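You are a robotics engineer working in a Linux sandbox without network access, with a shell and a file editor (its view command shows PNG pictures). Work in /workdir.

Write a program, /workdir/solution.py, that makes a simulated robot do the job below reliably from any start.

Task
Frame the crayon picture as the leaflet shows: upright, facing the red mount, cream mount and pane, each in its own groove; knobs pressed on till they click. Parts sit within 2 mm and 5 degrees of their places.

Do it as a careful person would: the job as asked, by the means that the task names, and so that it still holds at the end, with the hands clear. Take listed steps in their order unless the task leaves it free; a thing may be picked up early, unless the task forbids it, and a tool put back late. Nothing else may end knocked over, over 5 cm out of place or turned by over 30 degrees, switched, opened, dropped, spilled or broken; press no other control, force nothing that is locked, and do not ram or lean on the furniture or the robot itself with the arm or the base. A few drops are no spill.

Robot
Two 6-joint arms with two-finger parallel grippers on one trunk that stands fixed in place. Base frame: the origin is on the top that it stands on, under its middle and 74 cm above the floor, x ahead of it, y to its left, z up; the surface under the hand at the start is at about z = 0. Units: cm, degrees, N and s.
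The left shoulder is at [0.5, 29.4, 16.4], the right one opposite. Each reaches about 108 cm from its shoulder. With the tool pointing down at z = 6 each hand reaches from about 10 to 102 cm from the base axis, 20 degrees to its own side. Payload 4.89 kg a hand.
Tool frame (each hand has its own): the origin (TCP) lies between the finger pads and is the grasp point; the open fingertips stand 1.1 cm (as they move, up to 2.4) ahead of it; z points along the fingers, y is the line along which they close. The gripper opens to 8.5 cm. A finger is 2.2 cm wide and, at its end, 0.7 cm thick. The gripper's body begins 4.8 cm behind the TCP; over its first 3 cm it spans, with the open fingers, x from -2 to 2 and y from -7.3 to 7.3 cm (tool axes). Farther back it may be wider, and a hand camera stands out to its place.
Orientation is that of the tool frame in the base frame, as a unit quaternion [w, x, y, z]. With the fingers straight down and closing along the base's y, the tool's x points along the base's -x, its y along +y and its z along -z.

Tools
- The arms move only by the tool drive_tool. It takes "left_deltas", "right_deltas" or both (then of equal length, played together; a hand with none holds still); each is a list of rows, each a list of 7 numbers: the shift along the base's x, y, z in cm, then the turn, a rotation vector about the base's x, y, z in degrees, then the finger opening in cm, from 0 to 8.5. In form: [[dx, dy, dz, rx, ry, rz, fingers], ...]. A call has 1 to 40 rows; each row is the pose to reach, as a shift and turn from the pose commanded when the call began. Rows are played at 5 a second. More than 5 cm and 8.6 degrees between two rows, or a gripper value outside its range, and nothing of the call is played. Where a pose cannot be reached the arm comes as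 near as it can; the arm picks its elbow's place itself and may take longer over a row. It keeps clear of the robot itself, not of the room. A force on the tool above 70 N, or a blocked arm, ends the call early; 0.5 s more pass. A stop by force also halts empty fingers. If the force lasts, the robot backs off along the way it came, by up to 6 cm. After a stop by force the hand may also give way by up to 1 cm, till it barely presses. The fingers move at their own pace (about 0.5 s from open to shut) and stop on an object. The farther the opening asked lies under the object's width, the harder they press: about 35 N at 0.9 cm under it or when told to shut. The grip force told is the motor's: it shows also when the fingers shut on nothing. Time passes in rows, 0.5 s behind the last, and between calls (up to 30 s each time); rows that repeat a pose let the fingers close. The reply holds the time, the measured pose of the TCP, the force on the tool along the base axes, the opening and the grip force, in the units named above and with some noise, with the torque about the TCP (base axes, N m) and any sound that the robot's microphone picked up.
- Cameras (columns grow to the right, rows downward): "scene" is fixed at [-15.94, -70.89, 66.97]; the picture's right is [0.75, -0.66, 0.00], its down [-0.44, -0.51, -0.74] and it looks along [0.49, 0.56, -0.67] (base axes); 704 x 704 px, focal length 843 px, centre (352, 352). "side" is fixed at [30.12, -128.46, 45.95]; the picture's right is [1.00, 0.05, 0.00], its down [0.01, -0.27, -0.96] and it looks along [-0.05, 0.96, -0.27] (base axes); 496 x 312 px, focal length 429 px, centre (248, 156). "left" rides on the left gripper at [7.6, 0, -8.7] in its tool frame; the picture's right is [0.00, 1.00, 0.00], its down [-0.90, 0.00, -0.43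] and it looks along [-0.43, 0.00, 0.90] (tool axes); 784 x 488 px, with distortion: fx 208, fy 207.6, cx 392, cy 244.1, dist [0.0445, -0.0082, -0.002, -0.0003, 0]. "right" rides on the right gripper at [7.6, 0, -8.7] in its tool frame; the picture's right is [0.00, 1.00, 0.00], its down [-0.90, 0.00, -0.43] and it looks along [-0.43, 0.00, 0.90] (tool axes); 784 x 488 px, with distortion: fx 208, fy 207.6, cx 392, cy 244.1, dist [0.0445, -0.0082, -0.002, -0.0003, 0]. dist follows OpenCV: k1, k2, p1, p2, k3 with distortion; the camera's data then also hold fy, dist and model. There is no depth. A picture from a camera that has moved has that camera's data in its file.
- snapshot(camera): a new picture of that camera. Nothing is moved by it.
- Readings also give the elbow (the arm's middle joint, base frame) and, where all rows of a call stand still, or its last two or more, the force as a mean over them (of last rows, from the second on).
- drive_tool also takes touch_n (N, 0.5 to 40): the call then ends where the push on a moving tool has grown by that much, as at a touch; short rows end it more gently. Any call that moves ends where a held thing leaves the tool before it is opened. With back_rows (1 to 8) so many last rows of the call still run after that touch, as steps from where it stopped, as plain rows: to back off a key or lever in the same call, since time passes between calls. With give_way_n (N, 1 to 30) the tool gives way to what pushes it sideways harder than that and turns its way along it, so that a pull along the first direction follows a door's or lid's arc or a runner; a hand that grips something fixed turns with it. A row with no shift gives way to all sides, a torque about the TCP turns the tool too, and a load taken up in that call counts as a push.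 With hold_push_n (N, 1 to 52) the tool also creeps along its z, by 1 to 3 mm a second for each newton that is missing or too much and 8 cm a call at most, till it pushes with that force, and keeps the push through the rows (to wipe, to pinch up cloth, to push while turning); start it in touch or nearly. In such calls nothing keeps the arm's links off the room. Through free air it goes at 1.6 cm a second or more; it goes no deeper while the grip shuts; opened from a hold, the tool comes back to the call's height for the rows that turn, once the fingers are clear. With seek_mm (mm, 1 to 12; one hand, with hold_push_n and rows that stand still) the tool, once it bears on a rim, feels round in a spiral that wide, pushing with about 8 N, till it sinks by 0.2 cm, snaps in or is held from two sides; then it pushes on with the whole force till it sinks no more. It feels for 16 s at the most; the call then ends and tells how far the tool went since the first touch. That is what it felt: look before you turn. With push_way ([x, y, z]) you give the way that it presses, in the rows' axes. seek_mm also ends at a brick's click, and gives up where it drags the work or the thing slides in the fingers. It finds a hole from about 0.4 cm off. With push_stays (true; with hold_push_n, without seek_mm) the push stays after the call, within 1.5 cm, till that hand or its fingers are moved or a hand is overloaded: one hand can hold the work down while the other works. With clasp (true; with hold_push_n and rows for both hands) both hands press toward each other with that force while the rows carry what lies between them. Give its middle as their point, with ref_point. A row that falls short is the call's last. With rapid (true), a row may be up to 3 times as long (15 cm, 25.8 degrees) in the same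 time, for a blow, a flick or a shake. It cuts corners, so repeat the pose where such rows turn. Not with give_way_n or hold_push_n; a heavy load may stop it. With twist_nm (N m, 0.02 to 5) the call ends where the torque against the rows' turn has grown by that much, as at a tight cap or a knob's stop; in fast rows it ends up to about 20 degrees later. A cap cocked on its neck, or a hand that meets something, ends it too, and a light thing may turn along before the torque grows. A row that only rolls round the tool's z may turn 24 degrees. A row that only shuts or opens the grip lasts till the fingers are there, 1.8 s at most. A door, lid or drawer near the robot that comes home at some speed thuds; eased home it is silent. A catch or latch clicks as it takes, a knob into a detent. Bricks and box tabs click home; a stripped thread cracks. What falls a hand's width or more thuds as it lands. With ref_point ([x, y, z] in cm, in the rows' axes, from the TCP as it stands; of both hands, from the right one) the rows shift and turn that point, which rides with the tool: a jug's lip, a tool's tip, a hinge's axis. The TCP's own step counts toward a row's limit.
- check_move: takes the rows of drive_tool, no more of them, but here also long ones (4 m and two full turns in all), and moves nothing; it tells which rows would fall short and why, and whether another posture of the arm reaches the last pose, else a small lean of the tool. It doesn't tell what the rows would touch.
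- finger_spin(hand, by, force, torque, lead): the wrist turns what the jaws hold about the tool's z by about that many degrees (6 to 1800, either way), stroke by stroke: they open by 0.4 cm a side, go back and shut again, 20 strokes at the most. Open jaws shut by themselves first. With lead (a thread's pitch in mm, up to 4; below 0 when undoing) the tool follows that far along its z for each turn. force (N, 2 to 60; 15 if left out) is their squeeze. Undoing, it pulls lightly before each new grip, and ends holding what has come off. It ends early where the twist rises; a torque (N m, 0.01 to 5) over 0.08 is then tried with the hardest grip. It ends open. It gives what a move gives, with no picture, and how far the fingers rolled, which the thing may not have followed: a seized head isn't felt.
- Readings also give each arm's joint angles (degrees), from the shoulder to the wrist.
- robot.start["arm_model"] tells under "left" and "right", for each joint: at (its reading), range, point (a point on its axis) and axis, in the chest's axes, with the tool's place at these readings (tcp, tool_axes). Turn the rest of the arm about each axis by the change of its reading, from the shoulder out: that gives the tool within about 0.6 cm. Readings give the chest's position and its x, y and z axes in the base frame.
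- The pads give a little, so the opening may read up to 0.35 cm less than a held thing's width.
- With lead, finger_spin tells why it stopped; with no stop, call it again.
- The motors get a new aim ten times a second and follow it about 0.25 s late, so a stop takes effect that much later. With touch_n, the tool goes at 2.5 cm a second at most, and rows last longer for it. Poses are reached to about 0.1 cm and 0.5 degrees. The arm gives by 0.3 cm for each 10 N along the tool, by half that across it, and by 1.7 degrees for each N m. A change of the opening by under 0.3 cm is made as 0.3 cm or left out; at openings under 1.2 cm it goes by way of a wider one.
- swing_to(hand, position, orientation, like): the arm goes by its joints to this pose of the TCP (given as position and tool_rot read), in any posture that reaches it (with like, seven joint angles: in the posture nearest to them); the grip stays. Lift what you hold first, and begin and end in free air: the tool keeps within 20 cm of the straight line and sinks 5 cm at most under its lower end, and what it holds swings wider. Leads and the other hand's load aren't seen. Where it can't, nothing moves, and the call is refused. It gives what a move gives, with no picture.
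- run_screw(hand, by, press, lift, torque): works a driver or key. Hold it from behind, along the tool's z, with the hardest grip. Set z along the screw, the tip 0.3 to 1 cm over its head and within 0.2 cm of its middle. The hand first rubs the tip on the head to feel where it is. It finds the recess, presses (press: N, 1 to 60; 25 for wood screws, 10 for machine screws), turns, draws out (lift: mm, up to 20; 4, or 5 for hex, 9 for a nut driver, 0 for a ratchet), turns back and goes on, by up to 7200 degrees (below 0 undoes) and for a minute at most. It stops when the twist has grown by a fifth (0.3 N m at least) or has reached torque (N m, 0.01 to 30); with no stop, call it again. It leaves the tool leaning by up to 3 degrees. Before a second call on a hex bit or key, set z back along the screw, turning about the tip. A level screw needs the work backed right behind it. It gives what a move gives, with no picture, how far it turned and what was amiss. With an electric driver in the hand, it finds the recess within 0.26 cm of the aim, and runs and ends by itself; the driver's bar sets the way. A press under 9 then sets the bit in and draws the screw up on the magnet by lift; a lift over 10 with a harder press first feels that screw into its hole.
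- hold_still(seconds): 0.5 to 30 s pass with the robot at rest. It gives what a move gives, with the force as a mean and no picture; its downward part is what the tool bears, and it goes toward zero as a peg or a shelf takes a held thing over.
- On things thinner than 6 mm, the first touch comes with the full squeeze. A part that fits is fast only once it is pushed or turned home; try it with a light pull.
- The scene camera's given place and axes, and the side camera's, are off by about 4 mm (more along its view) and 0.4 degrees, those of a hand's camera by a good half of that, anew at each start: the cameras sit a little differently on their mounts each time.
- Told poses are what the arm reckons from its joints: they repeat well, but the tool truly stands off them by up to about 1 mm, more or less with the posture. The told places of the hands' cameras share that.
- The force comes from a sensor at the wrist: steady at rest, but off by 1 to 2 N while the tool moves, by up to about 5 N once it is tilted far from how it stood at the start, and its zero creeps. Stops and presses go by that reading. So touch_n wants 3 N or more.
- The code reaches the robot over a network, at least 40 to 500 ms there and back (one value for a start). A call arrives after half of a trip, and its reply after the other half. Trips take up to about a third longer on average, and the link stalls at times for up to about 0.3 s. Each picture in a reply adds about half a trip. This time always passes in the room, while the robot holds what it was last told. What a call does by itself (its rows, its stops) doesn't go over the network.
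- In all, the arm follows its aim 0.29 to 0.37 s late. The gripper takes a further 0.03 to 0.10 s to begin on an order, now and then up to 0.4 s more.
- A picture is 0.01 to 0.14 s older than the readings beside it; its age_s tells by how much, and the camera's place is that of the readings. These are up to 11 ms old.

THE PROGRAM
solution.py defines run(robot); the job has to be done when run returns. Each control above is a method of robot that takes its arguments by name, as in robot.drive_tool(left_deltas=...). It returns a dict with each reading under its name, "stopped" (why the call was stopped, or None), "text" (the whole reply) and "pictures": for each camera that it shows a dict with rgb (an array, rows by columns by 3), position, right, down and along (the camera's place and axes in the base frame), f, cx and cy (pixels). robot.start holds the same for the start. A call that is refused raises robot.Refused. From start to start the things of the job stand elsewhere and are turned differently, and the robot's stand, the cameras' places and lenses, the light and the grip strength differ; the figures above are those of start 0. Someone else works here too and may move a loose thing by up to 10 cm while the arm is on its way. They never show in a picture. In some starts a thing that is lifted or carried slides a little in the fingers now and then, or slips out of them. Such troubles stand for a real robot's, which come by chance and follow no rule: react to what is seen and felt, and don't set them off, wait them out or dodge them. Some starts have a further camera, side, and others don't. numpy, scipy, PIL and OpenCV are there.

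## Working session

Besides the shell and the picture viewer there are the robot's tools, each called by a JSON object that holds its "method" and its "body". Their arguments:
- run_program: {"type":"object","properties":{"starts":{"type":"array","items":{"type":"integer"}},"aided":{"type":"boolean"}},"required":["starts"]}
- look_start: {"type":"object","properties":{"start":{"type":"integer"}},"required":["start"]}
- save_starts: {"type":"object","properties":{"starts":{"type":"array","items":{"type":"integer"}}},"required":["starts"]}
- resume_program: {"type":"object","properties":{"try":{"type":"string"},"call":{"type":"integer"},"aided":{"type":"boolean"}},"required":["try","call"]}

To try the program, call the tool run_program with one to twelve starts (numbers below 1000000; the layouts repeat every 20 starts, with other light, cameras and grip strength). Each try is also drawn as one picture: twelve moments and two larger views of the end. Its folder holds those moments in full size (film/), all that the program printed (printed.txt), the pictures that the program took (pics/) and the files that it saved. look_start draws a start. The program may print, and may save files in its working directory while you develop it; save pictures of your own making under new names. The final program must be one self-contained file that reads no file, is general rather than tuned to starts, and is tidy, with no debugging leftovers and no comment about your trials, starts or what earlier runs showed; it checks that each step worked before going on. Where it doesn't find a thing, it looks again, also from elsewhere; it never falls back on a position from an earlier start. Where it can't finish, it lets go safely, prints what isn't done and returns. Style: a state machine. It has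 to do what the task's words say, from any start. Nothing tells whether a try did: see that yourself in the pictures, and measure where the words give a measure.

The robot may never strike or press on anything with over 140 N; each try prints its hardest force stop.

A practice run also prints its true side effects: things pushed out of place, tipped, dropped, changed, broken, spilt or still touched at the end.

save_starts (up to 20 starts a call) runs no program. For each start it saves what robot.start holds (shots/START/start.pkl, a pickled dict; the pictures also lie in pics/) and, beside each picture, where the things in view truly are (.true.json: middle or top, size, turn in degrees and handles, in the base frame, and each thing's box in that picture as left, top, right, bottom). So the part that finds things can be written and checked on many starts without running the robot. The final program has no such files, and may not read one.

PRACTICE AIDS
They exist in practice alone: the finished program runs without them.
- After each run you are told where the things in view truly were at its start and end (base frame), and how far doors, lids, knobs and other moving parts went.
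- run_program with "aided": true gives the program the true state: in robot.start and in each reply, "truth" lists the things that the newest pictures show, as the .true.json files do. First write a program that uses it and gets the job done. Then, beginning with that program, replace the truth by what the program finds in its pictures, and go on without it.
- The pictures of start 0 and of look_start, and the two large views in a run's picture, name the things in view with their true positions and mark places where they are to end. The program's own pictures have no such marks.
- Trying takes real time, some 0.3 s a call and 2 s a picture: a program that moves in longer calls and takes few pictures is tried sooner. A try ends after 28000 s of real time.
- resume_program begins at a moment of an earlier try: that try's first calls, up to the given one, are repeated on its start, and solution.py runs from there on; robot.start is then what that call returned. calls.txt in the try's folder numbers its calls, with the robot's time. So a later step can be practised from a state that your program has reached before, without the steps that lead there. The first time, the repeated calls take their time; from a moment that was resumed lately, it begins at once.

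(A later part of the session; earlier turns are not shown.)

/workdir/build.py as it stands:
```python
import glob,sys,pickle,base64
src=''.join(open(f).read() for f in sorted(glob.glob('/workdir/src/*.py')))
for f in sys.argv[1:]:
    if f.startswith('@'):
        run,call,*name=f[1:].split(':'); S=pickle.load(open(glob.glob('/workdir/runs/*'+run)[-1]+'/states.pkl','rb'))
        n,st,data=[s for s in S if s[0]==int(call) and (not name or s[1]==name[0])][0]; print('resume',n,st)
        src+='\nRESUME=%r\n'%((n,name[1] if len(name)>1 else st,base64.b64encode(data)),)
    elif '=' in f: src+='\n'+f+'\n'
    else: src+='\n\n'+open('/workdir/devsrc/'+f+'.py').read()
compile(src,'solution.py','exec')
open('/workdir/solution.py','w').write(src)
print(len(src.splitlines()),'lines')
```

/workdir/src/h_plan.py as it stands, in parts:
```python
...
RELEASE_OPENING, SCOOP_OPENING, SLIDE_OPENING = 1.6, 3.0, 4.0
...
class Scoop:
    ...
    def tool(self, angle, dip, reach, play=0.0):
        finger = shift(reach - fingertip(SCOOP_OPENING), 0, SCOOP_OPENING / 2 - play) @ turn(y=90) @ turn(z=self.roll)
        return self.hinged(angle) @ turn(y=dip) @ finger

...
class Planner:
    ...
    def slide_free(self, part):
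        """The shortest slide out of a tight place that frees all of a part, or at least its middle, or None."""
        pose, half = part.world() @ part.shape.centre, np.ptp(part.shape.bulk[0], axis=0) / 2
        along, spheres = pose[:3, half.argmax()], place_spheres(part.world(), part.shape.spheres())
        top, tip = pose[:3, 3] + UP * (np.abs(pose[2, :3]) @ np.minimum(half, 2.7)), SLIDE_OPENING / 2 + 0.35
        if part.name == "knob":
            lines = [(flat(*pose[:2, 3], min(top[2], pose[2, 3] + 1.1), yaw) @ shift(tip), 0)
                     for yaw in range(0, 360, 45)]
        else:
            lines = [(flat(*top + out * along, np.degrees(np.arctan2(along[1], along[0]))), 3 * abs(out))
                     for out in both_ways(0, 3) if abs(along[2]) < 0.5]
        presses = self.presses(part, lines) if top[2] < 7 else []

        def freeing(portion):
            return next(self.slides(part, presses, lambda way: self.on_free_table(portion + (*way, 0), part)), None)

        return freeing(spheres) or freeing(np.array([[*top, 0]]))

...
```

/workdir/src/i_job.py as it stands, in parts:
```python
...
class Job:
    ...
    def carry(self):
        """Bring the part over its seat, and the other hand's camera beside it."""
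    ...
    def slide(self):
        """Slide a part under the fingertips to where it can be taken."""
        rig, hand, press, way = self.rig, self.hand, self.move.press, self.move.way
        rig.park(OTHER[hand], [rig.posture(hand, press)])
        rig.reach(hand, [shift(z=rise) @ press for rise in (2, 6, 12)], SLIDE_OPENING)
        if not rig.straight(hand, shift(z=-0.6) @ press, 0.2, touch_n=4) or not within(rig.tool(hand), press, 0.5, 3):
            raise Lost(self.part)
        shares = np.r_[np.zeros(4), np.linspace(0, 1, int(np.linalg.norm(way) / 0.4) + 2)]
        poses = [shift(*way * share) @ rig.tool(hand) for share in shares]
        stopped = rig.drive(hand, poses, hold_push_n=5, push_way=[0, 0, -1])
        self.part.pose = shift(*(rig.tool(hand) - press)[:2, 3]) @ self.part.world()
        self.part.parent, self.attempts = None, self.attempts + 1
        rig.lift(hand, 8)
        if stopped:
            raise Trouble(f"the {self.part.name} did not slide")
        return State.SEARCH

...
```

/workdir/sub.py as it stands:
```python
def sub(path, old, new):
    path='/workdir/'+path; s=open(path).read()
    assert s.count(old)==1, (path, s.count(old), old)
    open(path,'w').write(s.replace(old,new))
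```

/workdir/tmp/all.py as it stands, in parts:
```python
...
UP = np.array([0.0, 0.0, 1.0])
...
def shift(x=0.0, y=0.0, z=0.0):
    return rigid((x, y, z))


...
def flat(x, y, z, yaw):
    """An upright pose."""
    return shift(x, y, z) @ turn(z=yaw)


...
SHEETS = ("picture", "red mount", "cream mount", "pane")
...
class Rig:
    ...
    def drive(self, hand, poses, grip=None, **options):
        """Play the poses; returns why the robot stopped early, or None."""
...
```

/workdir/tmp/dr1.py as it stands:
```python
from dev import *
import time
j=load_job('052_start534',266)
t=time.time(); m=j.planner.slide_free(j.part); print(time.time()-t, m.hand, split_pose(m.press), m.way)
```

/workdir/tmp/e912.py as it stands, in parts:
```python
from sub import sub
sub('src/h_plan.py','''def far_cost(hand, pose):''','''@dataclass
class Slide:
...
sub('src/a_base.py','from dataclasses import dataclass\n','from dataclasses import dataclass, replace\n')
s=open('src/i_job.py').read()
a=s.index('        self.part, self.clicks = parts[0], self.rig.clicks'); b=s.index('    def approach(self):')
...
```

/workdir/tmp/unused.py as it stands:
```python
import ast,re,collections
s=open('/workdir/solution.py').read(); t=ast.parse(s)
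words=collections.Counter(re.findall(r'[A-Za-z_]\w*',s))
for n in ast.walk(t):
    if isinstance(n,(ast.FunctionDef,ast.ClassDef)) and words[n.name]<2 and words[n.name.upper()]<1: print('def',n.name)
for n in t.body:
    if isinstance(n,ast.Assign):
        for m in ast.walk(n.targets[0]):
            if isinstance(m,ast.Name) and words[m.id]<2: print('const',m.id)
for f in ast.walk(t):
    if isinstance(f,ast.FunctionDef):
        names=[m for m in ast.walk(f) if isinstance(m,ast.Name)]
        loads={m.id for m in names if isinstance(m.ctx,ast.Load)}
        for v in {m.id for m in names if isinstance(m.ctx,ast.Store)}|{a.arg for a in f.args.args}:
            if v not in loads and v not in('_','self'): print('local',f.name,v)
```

```bash
cd /workdir && grep -vE "fit#|joint#" runs/053_start534/log.txt | sed 's/  */ /g; s/\[ /[/g' | cut -c1-230 | head -60
```

```text
 707.1 == PLAN rail right call 266 cpu 1
 707.1 plan right rail [31.95 -21.94 5.63 -0. -0. -86.05] [0.86 4.42 0. ]
 707.1 == SLIDE rail right call 266 cpu 6
 724.6 drive right {'touch_n': 4} miss [0.04 0.05 -0.49 -0.08 0.08 -0.19] F [-0.3 0.7 0.5] open 4.00 STOP stopped in row 13 (right hand): the force on the tool changed by as much as was asked; the 
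 729.1 drive right {'hold_push_n': 5, 'push_way': [0, 0, -1]} miss [-0.04 -0.01 1.85 0. 0. 0. ] F [-0.3 0.8 0.1] open 4.00 
 732.2 == SEARCH rail right call 272 cpu 6
 838.6 FOUND rail [31.98 -21.33 1.49] z axis [-0.04 0.53 0.85] y axis [0.06 -0.85 0.53] []
 838.6 misfit rail [-26.44 2.13 -14.2 25.66 23.6 82.99]
 838.6 == PLAN rail right call 300 cpu 63
 838.6 plan right rail [31.98 -21.33 5.28 -0. -0. -86.03] [0.86 4.42 0. ]
 838.6 == SLIDE rail right call 300 cpu 68
 858.1 drive right {'touch_n': 4} miss [0.03 0.01 -0.56 -0.01 0.16 -0.17] F [0.2 1. 0.2] open 4.00 STOP stopped in row 14 (right hand): the force on the tool changed by as much as was asked; the 
 862.6 drive right {'hold_push_n': 5, 'push_way': [0, 0, -1]} miss [-0.02 0.03 1.8 0. 0. 0. ] F [-0.5 0.5 -0.1] open 4.00 
 865.7 == SEARCH rail right call 305 cpu 68
 962.7 FOUND rail [31.98 -21.27 1.48] z axis [-0.04 0.54 0.84] y axis [0.06 -0.84 0.55] []
 962.7 misfit rail [-26.34 2.13 -14.2 26.59 24.76 82.71]
 962.7 == PLAN rail right call 332 cpu 124
 962.7 plan right rail [31.98 -21.27 5.31 -0. -0. -86.07] [-0.21 2.99 0. ]
 962.7 == SLIDE rail right call 332 cpu 128
 982.5 drive right {'touch_n': 4} miss [0.03 0.1 -0.51 0.08 -0.08 -0.2 ] F [0. 1.1 0.5] open 4.00 STOP stopped in row 14 (right hand): the force on the tool changed by as much as was asked; the 
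 986.1 drive right {'hold_push_n': 5, 'push_way': [0, 0, -1]} miss [-0.03 0.01 1.21 -0.08 0.08 0.41] F [0. 0.7 -0.1] open 4.00 
 989.2 == SEARCH rail right call 337 cpu 128
1088.6 FOUND rail [31.97 -21.3 1.42] z axis [-0.04 0.54 0.84] y axis [0.06 -0.84 0.54] []
1088.6 misfit rail [-26.43 2.12 -14.26 26.73 24.38 82.97]
1088.6 == PLAN rail right call 363 cpu 182
1088.6 plan right rail [31.97 -21.3 5.25 -0. -0. -85.97] [-0.21 2.99 0. ]
1088.6 == SLIDE rail right call 363 cpu 186
1108.0 drive right {'touch_n': 4} miss [0.02 0.06 -0.59 0.32 0.17 0.22] F [-0.5 1.3 0.2] open 4.00 STOP stopped in row 14 (right hand): the force on the tool changed by as much as was asked; the 
1111.7 drive right {'hold_push_n': 5, 'push_way': [0, 0, -1]} miss [-0. -0.03 1.27 0. 0. 0. ] F [-0.5 0.7 -0.2] open 4.00 
1114.8 == SEARCH rail right call 368 cpu 187
1210.8 FOUND rail [31.99 -21.29 1.41] z axis [-0.04 0.52 0.85] y axis [0.06 -0.85 0.52] []
1210.8 misfit rail [-26.38 2.09 -14.27 25.29 23.55 82.93]
1210.8 == PLAN rail right call 393 cpu 240
1210.8 plan right rail [31.99 -21.29 5.21 -0. -0. -86.09] [-0.2 2.99 0. ]
1210.8 == SLIDE rail right call 393 cpu 244
1234.1 drive right {'touch_n': 4} miss [-0.02 0.07 -0.64 0.01 -0.16 0.02] F [-0.4 1.2 0.3] open 4.00 STOP stopped in row 13 (right hand): the force on the tool changed by as much as was asked; the 
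1237.9 drive right {'hold_push_n': 5, 'push_way': [0, 0, -1]} miss [0.03 -0. 1.28 0. 0. 0. ] F [-0.3 0.5 0.3] open 4.00 
1241.0 == SEARCH rail right call 399 cpu 244
1338.9 FOUND rail [31.97 -21.31 1.42] z axis [-0.03 0.5 0.87] y axis [0.06 -0.87 0.5 ] []
1338.9 misfit rail [-26.38 2.15 -14.27 24.1 22.18 83.39]
1338.9 == PLAN rail right call 425 cpu 298
1338.9 plan right rail [31.97 -21.31 5.18 -0. -0. -85.92] [-0.21 2.99 0. ]
1338.9 == SLIDE rail right call 425 cpu 302
1361.1 drive right {'touch_n': 4} miss [0.04 0.02 -0.62 -0. 0. -0.13] F [0.2 1.4 -0.2] open 4.00 STOP stopped in row 13 (right hand): the force on the tool changed by as much as was asked; the 
1364.8 drive right {'hold_push_n': 5, 'push_way': [0, 0, -1]} miss [0.03 -0. 1.23 0. 0. 0. ] F [-0.5 0.2 0.3] open 4.00 
1368.0 == SEARCH rail right call 430 cpu 302
1460.5 FOUND rail [32.01 -21.33 1.48] z axis [-0.03 0.52 0.85] y axis [0.06 -0.85 0.52] []
1460.5 misfit rail [-26.46 2.08 -14.2 25.29 23.2 83.13]
1460.5 == PLAN rail right call 455 cpu 359
1460.5 plan right rail [32.01 -21.33 5.27 -0. -0. -86.01] [-0.21 2.99 0. ]
1460.5 == SLIDE rail right call 455 cpu 363
1485.8 drive right {'touch_n': 4} miss [0.04 0.08 -0.59 0.09 -0.24 -0.14] F [-0.2 0.6 0.7] open 4.00 STOP stopped in row 14 (right hand): the force on the tool changed by as much as was asked; the 
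1489.6 drive right {'hold_push_n': 5, 'push_way': [0, 0, -1]} miss [-0.07 -0.03 1.25 -0.24 -0.09 0. ] F [0.3 0.5 0.1] open 4.00 
1492.7 == SEARCH rail right call 461 cpu 363
1589.9 FOUND rail [32.02 -21.28 1.5 ] z axis [-0.04 0.55 0.84] y axis [0.06 -0.83 0.55] []
1589.9 misfit rail [-26.39 2.07 -14.19 26.76 24.66 82.78]
1589.9 == PLAN rail right call 487 cpu 417
1589.9 plan right rail [32.02 -21.28 5.32 -0. -0. -86.03] [-0.21 2.99 0. ]
1589.9 == SLIDE rail right call 487 cpu 422
1614.8 drive right {'touch_n': 4} miss [-0.03 0.02 -0.54 0.08 -0.08 -0. ] F [0.9 1. 0.2] open 4.00 STOP stopped in row 14 (right hand): the force on the tool changed by as much as was asked; the 
```

```bash
cd /workdir && grep -A22 -m2 "hold_push_n" runs/053_start534/texts.txt | cut -c1-260 | head -70
```

```text
271 drive_tool {'hold_push_n': 5, 'push_way': [0, 0, -1]} time_s: 729.1
left_position: [45.98, 32.95, 40.03]
left_tool_rot: [-0.003, -0.002, 1.0, 0.001]
left_ft_force: [0.2, 0.4, 0.2]
left_wrist_torque: [-0.04, 0.05, 0.0]
left_grip_width: 1.8
left_grasp_force: 0.0
left_joint angles: [-6.2, -13.2, 0.0, 93.6, 80.0, 90.2, -6.1]
left_elbow: [-3.6, 40.21, 57.81]
right_position: [32.86, -17.51, 3.67]
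right_tool_rot: [0.0, 0.681, 0.732, 0.001]
right_ft_force: [-0.3, 0.8, 0.1]
right_wrist_torque: [-0.12, -0.05, 0.02]
right_grip_width: 4.0
right_grasp_force: 0.0
right_joint angles: [20.7, -0.3, 0.0, 142.7, 142.6, 89.9, 106.5]
right_elbow: [5.51, -41.4, 58.91]
right joints allow a turn about the tool's z of: [60.0, -280.0]
chest position: [-0.02, -0.02, 16.4]
chest axes: [[1.0, 0.0, 0.0], [0.0, 1.0, 0.0], [0.0, 0.0, 1.0]]
272 drive_tool {} time_s: 732.2
left_position: [45.98, 32.95, 40.03]
left_tool_rot: [-0.003, -0.002, 1.0, 0.001]
--
304 drive_tool {'hold_push_n': 5, 'push_way': [0, 0, -1]} time_s: 862.6
left_position: [46.01, 33.01, 39.95]
left_tool_rot: [-0.001, 0.0, 1.0, 0.0]
left_ft_force: [-0.1, 0.3, 1.0]
left_wrist_torque: [-0.02, 0.01, -0.01]
left_grip_width: 1.8
left_grasp_force: 0.0
left_joint angles: [-6.4, -13.4, 0.0, 94.0, 80.4, 90.0, -6.5]
left_elbow: [-3.7, 40.19, 57.71]
right_position: [32.88, -16.89, 3.44]
right_tool_rot: [-0.001, 0.681, 0.732, 0.001]
right_ft_force: [-0.5, 0.5, -0.1]
right_wrist_torque: [-0.08, -0.08, 0.03]
right_grip_width: 4.0
right_grasp_force: 0.1
right_joint angles: [21.6, 0.8, 0.0, 142.1, 142.9, 89.9, 107.5]
right_elbow: [6.29, -41.11, 58.91]
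right joints allow a turn about the tool's z of: [60.0, -280.0]
chest position: [-0.02, -0.02, 16.4]
chest axes: [[1.0, 0.0, 0.0], [0.0, 1.0, 0.0], [0.0, 0.0, 1.0]]
305 drive_tool {} time_s: 865.7
left_position: [46.01, 33.01, 39.95]
left_tool_rot: [-0.001, 0.0, 1.0, 0.0]
```

```bash
cd /workdir && cat > tmp/e913.py <<'E'
from sub import sub
sub('src/h_plan.py','''        top, tip = pose[:3, 3] + UP * (np.abs(pose[2, :3]) @ np.minimum(half, 2.7)), SLIDE_OPENING / 2 + 0.35
        if part.name == "knob":
            lines = [(flat(*pose[:2, 3], min(top[2], pose[2, 3] + 1.1), yaw) @ shift(tip), 0)
                     for yaw in range(0, 360, 45)]
''','''        ridge, tip = carry(pose, np.clip(5 * pose[2, :3], -1, 1) * half * (half < 3)), SLIDE_OPENING / 2 + 0.35
        top = ridge + UP * tip * abs(along[2])
        if part.name == "knob":
            top = np.r_[pose[:2, 3], min(top[2], pose[2, 3] + 1.1)]
            lines = [(flat(*top, yaw) @ shift(tip), 0) for yaw in range(0, 360, 45)]
''')
sub('src/h_plan.py','return freeing(spheres) or freeing(np.array([[*top, 0]]))','return freeing(spheres) or freeing(np.array([[*pose[:3, 3], 0]]))')
sub('src/i_job.py','''        shares = np.r_[np.zeros(4), np.linspace(0, 1, int(np.linalg.norm(way) / 0.4) + 2)]
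        poses = [shift(*way * share) @ rig.tool(hand) for share in shares]
        stopped = rig.drive(hand, poses, hold_push_n=5, push_way=[0, 0, -1])
''','''        step, push = (0.4, 5) if self.part.name in SHEETS else (0.1, 8)  # a leaning part sinks as it goes
        shares = np.r_[np.zeros(4), np.linspace(0, 1, int(np.linalg.norm(way) / step) + 2)]
        poses = [shift(*way * share) @ rig.tool(hand) for share in shares]
        stopped = rig.drive(hand, poses, hold_push_n=push, push_way=[0, 0, -1])
''')
E
./py tmp/e913.py && ./py tmp/dr1.py && cat devsrc/stop.py
```

```text
0.7039170265197754 right [ 32.013 -22.814   5.627  -0.     -0.    -86.053] [0.863 4.417 0.   ]
STOP_AT=9
_plan0=Job.plan
Job.plan=lambda s: State.DONE if len(s.frame.parts)>=STOP_AT else _plan0(s)
```

```bash
cd /workdir && python3 build.py log stop 'STOP_AT=7' 'MOST_ATTEMPTS=5' @052_start534:266:plan
```

```text
resume 266 plan
2755 lines
```

{"method": "resume_program", "body": {"try": "052_start534", "call": 266}}

```text
start 534: the program ran to its end; ended at 929 s after 74 calls; force stops 0; side effects: none; picture: runs/054_start534/film.png
truly, at the start (base frame, cm): slate frame foot middle [30.1, 5.1, 1.3], turned -81.0 degrees; grooved frame post middle [38.4, -34.2, 8.8], turned -86.0 degrees; grooved frame post middle [39.0, -41.7, 8.8], turned -86.0 degrees; frame top rail middle [31.9, -27.7, 3.3], turned 4.0 degrees; mounted crayon picture middle [24.9, 38.1, 6.7], turned -90.0 degrees; red window mount middle [37.4, 38.2, 6.6], turned -90.0 degrees; cream window mount middle [18.8, 38.1, 6.6], turned -90.0 degrees; acrylic pane middle [31.1, 38.2, 6.6], turned -90.0 degrees; brass frame knob middle [26.5, -35.1, 2.7], turned -86.0 degrees; brass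 frame knob middle [27.0, -42.6, 2.7], turned -86.0 degrees; picture frame leaflet middle [57.1, 5.6, 13.3], turned -88.0 degrees; frame parts board middle [32.5, -35.7, 1.6], turned -86.0 degrees; sheet board middle [29.0, 38.2, 0.9], turned -90.0 degrees
truly, at the end (base frame, cm): slate frame foot middle [30.1, 5.1, 1.3], turned -81.0 degrees; grooved frame post middle [28.7, 14.0, 9.4], turned -82.0 degrees; grooved frame post middle [31.4, -3.8, 9.4], turned 99.0 degrees; frame top rail middle [30.1, 5.2, 15.7], turned 99.0 degrees; mounted crayon picture middle [31.1, 5.2, 8.7], turned -81.0 degrees; red window mount middle [30.4, 5.1, 8.7], turned -82.0 degrees; cream window mount middle [29.7, 5.1, 8.7], turned -81.0 degrees; acrylic pane middle [29.0, 4.9, 8.7], turned -81.0 degrees; brass frame knob middle [26.5, -35.1, 2.7], turned -86.0 degrees; brass frame knob middle [27.0, -42.6, 2.7], turned -86.0 degrees; picture frame leaflet middle [57.1, 5.6, 13.3], turned -88.0 degrees; sheet board middle [29.0, 38.2, 0.9], turned -90.0 degrees
Not done: the knob is not put in; the knob is not put in
mounted 7 clicks 0
```

```bash
cd /workdir && grep -vE "fit#|joint#|rest" runs/054_start534/log.txt | sed 's/  */ /g; s/\[ /[/g' | cut -c1-170 | head -50
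```

```text
 707.1 == PLAN rail right call 266 cpu 1
 707.1 plan right rail [32.01 -22.81 5.63 -0. -0. -86.05] [0.86 4.42 0. ]
 707.1 == SLIDE rail right call 266 cpu 6
 725.2 drive right {'touch_n': 4} miss [0.06 0.02 -0.47 -0.16 -0.01 -0.03] F [-0.6 0.2 0.7] open 4.00 STOP stopped in row 13 (right hand): the force on the tool changed b
 737.4 drive right {'hold_push_n': 8, 'push_way': [0, 0, -1]} miss [-0.09 0.08 1.86 -0.08 -0.08 -0.16] F [0.1 -2.8 5.9] open 4.00 
 740.5 == SEARCH rail right call 273 cpu 6
 845.3 FOUND rail [32.72 -17.92 0.59] z axis [0. -0. 1.] y axis [-0.06 1. 0. ] []
 845.3 misfit rail [23.16 -0.89 -15.09 0.09 0.15 84.93]
 845.3 == PLAN rail right call 301 cpu 61
 845.3 plan right rail grasp [-0. 0. 2.5 0. -0. 0. ] open 6.0 direct True
 845.3 == APPROACH rail right call 301 cpu 61
 864.4 drive right {'touch_n': 5} miss [0.02 0.01 0.03 -0.28 -0.12 0.05] F [-0.6 0.8 0.1] open 6.00 
 864.4 == GRASP rail right call 307 cpu 62
 868.3 drive right {} miss [0.01 0. -0. 0. 0. 0. ] F [-0.8 0.8 -0.1] open 4.08 
 870.2 drive right {} miss [-0.01 -0. -0.06 0.11 0.23 -0. ] F [-0.1 1. 1.8] open 3.60 
 872.5 drive right {'touch_n': 15} rel [-23.14 0.96 -13.12 -0.58 -1.16 -95.07] F [-0.7 0.5 -0.7] open 3.60 
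 875.9 drive right {'touch_n': 15} rel [-23.13 0.93 -12.09 -0.78 -1.33 -95.18] F [-0.3 0.8 -1.1] open 3.60 
 875.9 == CARRY rail right call 313 cpu 62
 888.5 == ALIGN rail right call 316 cpu 63
 892.6 drive right {'touch_n': 6} rel [0. -3.97 5.23 0.21 -0.18 -0.27] F [-0.2 0.7 -0.9] open 3.60 
 898.1 drive right {'touch_n': 4} rel [-0.01 -0.04 5.18 -0.09 0. 0.26] F [-0.5 0.7 -1.2] open 3.60 
 901.0 drive right {'touch_n': 3} rel [-0.02 -0.07 3.05 -0.09 0. 0.26] F [-0.8 1.1 -0.9] open 3.60 
 902.3 == INSERT rail right call 324 cpu 67
 906.0 drive right {'touch_n': 4} rel [0.03 -0.01 2.54 -0.09 0. 0.26] F [-0.6 1.2 -0.6] open 3.60 
 908.8 drive right {'touch_n': 4} rel [0.03 -0.02 2.42 -0.09 0. 0.26] F [-1. 0.8 -0.8] open 3.60 
 912.0 drive right {'touch_n': 4} rel [0.04 -0.02 2.25 -0.09 0. 0.26] F [-0.8 1.2 -0.5] open 3.60 
 914.9 drive right {'touch_n': 4} rel [0.03 0. 2.1 -0.09 0. 0.26] F [-0.8 0.5 -0.4] open 3.60 
 918.3 drive right {'touch_n': 12} rel [0.02 -0.03 1.81 -0.09 0. 0.26] F [-0.8 0.6 -0.5] open 3.60 
 920.5 drive right {'touch_n': 12} rel [0.01 -0.01 0.32 -0.09 0. 0.26] F [-0.4 1. -0.6] open 3.60 
 923.7 drive right {'touch_n': 12} rel [0.05 -0.06 0.01 -0.17 -0.07 0.26] F [-0.5 0.5 0.3] open 3.60 STOP stopped in row 12 (right hand): the force on the tool changed by
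 923.7 == RELEASE rail right call 336 cpu 67
 925.6 drive right {} miss [0. 0. 0. 0. 0. 0.] F [-0.9 0.6 -0.2] open 5.20 
 928.0 == VERIFY rail right call 338 cpu 67
 928.0 misfit rail [0.14 -0. -0.02 -0.16 -0.15 0.2 ]
```

```bash
cd /workdir && python3 build.py && rm -rf tmp/src_0310 && cp -r src tmp/src_0310 && cp solution.py tmp/solution_0310.py && ./py tmp/unused.py; awk 'length>120{print "long: "FNR}' solution.py; grep -nE "open\(|pickle|truth|RESUME|_log|print\(|import " solution.py; grep -n "#" solution.py | grep -v "# ---" | cut -c1-150; python3 -m pyflakes solution.py 2>&1 | head; sed -n '/def presses/,/def meetings/p' solution.py
```

```text
2634 lines
11:import itertools
12:import re
13:from dataclasses import dataclass, replace
14:from enum import Enum
16:import cv2
17:import numpy as np
18:from scipy import ndimage
19:from scipy.sparse import csgraph
20:from scipy.spatial.transform import Rotation
2131:                print(f"{state.name.lower()}: {trouble}")
2139:        print("Not done: " + "; ".join(self.faults) if self.faults else "The picture is framed.")
33:# Rigid transforms (4 x 4, cm and degrees)
122:# The kit's shapes
280:# The places that the two boards have for their parts.
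287:# Pictures, and fitting shapes to their edges
580:# Finding things anywhere on the table
725:# Finding a part that lies any way up
880:# The arms' bulk, to keep them off the room, each other and themselves
983:# Moving and looking
1055:    # Readings
1077:    # Plain moves
1135:    # Moves that keep clear of things
1280:# Keeping track of the things
1432:        rises = np.arange(2.2 if part.name in SHEETS else 0.3, 6, 0.15)  # any lower, a sheet looks like its neighbours
1691:# The frame, and how to take each part to it
1697:    hover: float    # height at which it is measured and aimed
1698:    entry: float    # height at which it enters its opening
1699:    caught: float   # height below which it is safely in its opening
1700:    slack: float    # height from which it may be left to sink in
1701:    push: float     # force that takes it in
1702:    slant: float    # how far the fingers may be from upright
1703:    spins: tuple    # turns of the part that come to the same
1704:    aside: float = 0.0  # how far beside its seat it is measured, so as not to hide it
1760:    pose: np.ndarray    # the tool in the part's axes
1761:    width: float        # of the part between the pads
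1771:    direct: bool        # whether the grasp also serves at the seat
1817:    edge: np.ndarray    # on the sheet's lower edge, x into the sheet and z out of its upper face
1820:    dip: float          # of the fingers into the sheet's plane
1821:    reach: float        # of the finger under the sheet
1844:    press: np.ndarray   # the tool's pose as it touches
1845:    spots: np.ndarray   # where the fingertips bear
2093:# The job
2104:PROUD = {"knob": (0.4, 0.4, 1.5, 20, 20, 1), "rail": (0.4, 0.4, 2.1, 8, 6, 2)}  # on the pegs, but not home
2106:HEAVIEST = 3.0  # N; more than any one part weighs
2107:EMPTY = 0.07  # the widest that fingers read when they are shut on nothing
2141:    # The part in hand
2199:    # Finding everything
2218:    # Taking a part
2293:    # Putting it in
2323:        offset = views[1].offset  # the held part has just shown how the other camera stands to the holding hand
2453:    # After trouble
2567:        step, push = (0.4, 5) if self.part.name in SHEETS else (0.1, 8)  # a leaning part sinks as it goes
2595:    # The end
2622:            part.pivot, least = part.shape.centre, 0.15 if part.name in SHEETS else 0.35  # sheets hide each other
python3.13: No module named pyflakes
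    def presses(self, part, lines):
        """Clear ways, best first, to set the fingertips along a line on a part; a line is a frame's x, with a cost."""
        options = []
        for (line, cost), yaw, lean, hand in itertools.product(lines, (90, -90), both_ways(0, 20, 35), HANDS):
            press = hand_pose(line[:3, 3], yaw_of(line) + yaw, lean)
            press = press @ shift(1.1 * np.sign(lean), 0, -fingertip(SLIDE_OPENING))
            spots = carry(line, grid(both_ways(SLIDE_OPENING / 2 + 0.4), 0, 0))
            if self.spare(hand, [press, shift(z=4) @ press], SLIDE_OPENING, part) >= 0:
                options.append((cost + abs(lean) + far_cost(hand, press), Slide(hand, press, spots)))
        return [slide for _, slide in sorted(options, key=lambda option: option[0])]

    def slides(self, part, presses, serves):
        """Clear ways, shortest first, to slide a part with one of the presses by a shift that serves."""
        pose = part.world()
        for distance, bearing in itertools.product(np.arange(1.5, 20, 1.5), range(0, 360, 15)) if presses else ():
            way = carry(turn(z=yaw_of(pose) + bearing), (distance, 0, 0))
            moves = [shift(*way * share) for share in np.linspace(0, 1, int(distance / 2) + 2)]
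            if self.sweeps_clear(part, [move @ pose for move in moves]) and serves(way):
                for slide in presses:
                    if self.spare(slide.hand, [move @ slide.press for move in moves], SLIDE_OPENING, part) >= 0:
                        yield replace(slide, way=way)

    def slide_over_edge(self, sheet):
        """The shortest slide of a flat sheet that lets a finger under, or None."""
        pose, centre = sheet.world(), carry(sheet.world() @ sheet.shape.centre, (0, 0, 0))

        def borne(point, inset):
            sphere = np.array([[*point[:2], centre[2] - 0.5, 0]])
            return all(self.rig.room(sphere + (x, y, 0, 0), sheet) < 0 for x, y, _ in grid(*[(-inset, inset)] * 2, 0))

        def serves(way):
            poses = [shift(*way * (1 - short / np.linalg.norm(way))) @ pose for short in (0, 0.5)]
            return borne(centre + way, 1.5) and all(self.scoop(sheet, there, [1.2]) for there in poses)

        rims = [(shift(z=0.1) @ pose @ place @ shift(z=-0.5), cost / 3) for place, _, cost in sheet_edges()]
        presses = self.presses(sheet, rims) if abs(pose[2, 1]) > 0.995 and borne(centre, 0) else []
        return next((slide for slide in self.slides(sheet, presses, serves)
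                     if all(borne(spot, 0.3) for spot in np.vstack([slide.spots, slide.spots + slide.way]))), None)

    def slide_free(self, part):
        """The shortest slide out of a tight place that frees all of a part, or at least its middle, or None."""
        pose, half = part.world() @ part.shape.centre, np.ptp(part.shape.bulk[0], axis=0) / 2
        along, spheres = pose[:3, half.argmax()], place_spheres(part.world(), part.shape.spheres())
        ridge, tip = carry(pose, np.clip(5 * pose[2, :3], -1, 1) * half * (half < 3)), SLIDE_OPENING / 2 + 0.35
        top = ridge + UP * tip * abs(along[2])
        if part.name == "knob":
            top = np.r_[pose[:2, 3], min(top[2], pose[2, 3] + 1.1)]
            lines = [(flat(*top, yaw) @ shift(tip), 0) for yaw in range(0, 360, 45)]
        else:
            lines = [(flat(*top + out * along, np.degrees(np.arctan2(along[1], along[0]))), 3 * abs(out))
                     for out in both_ways(0, 3) if abs(along[2]) < 0.5]
        presses = self.presses(part, lines) if top[2] < 7 else []

        def freeing(portion):
            return next(self.slides(part, presses, lambda way: self.on_free_table(portion + (*way, 0), part)), None)

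        return freeing(spheres) or freeing(np.array([[*pose[:3, 3], 0]]))

    def on_free_table(self, spheres, part):
        """Whether a part with these spheres would have room for the fingers all round."""
        inside = np.all(spheres[:, 0] > 8) and np.all(np.abs(spheres[:, 1]) < 62)
        return inside and self.rig.room(spheres * (1, 1, 0, 0) + (0, 0, 4.6, 4.5), part) > 0

    def meetings(self, hand, part):
```

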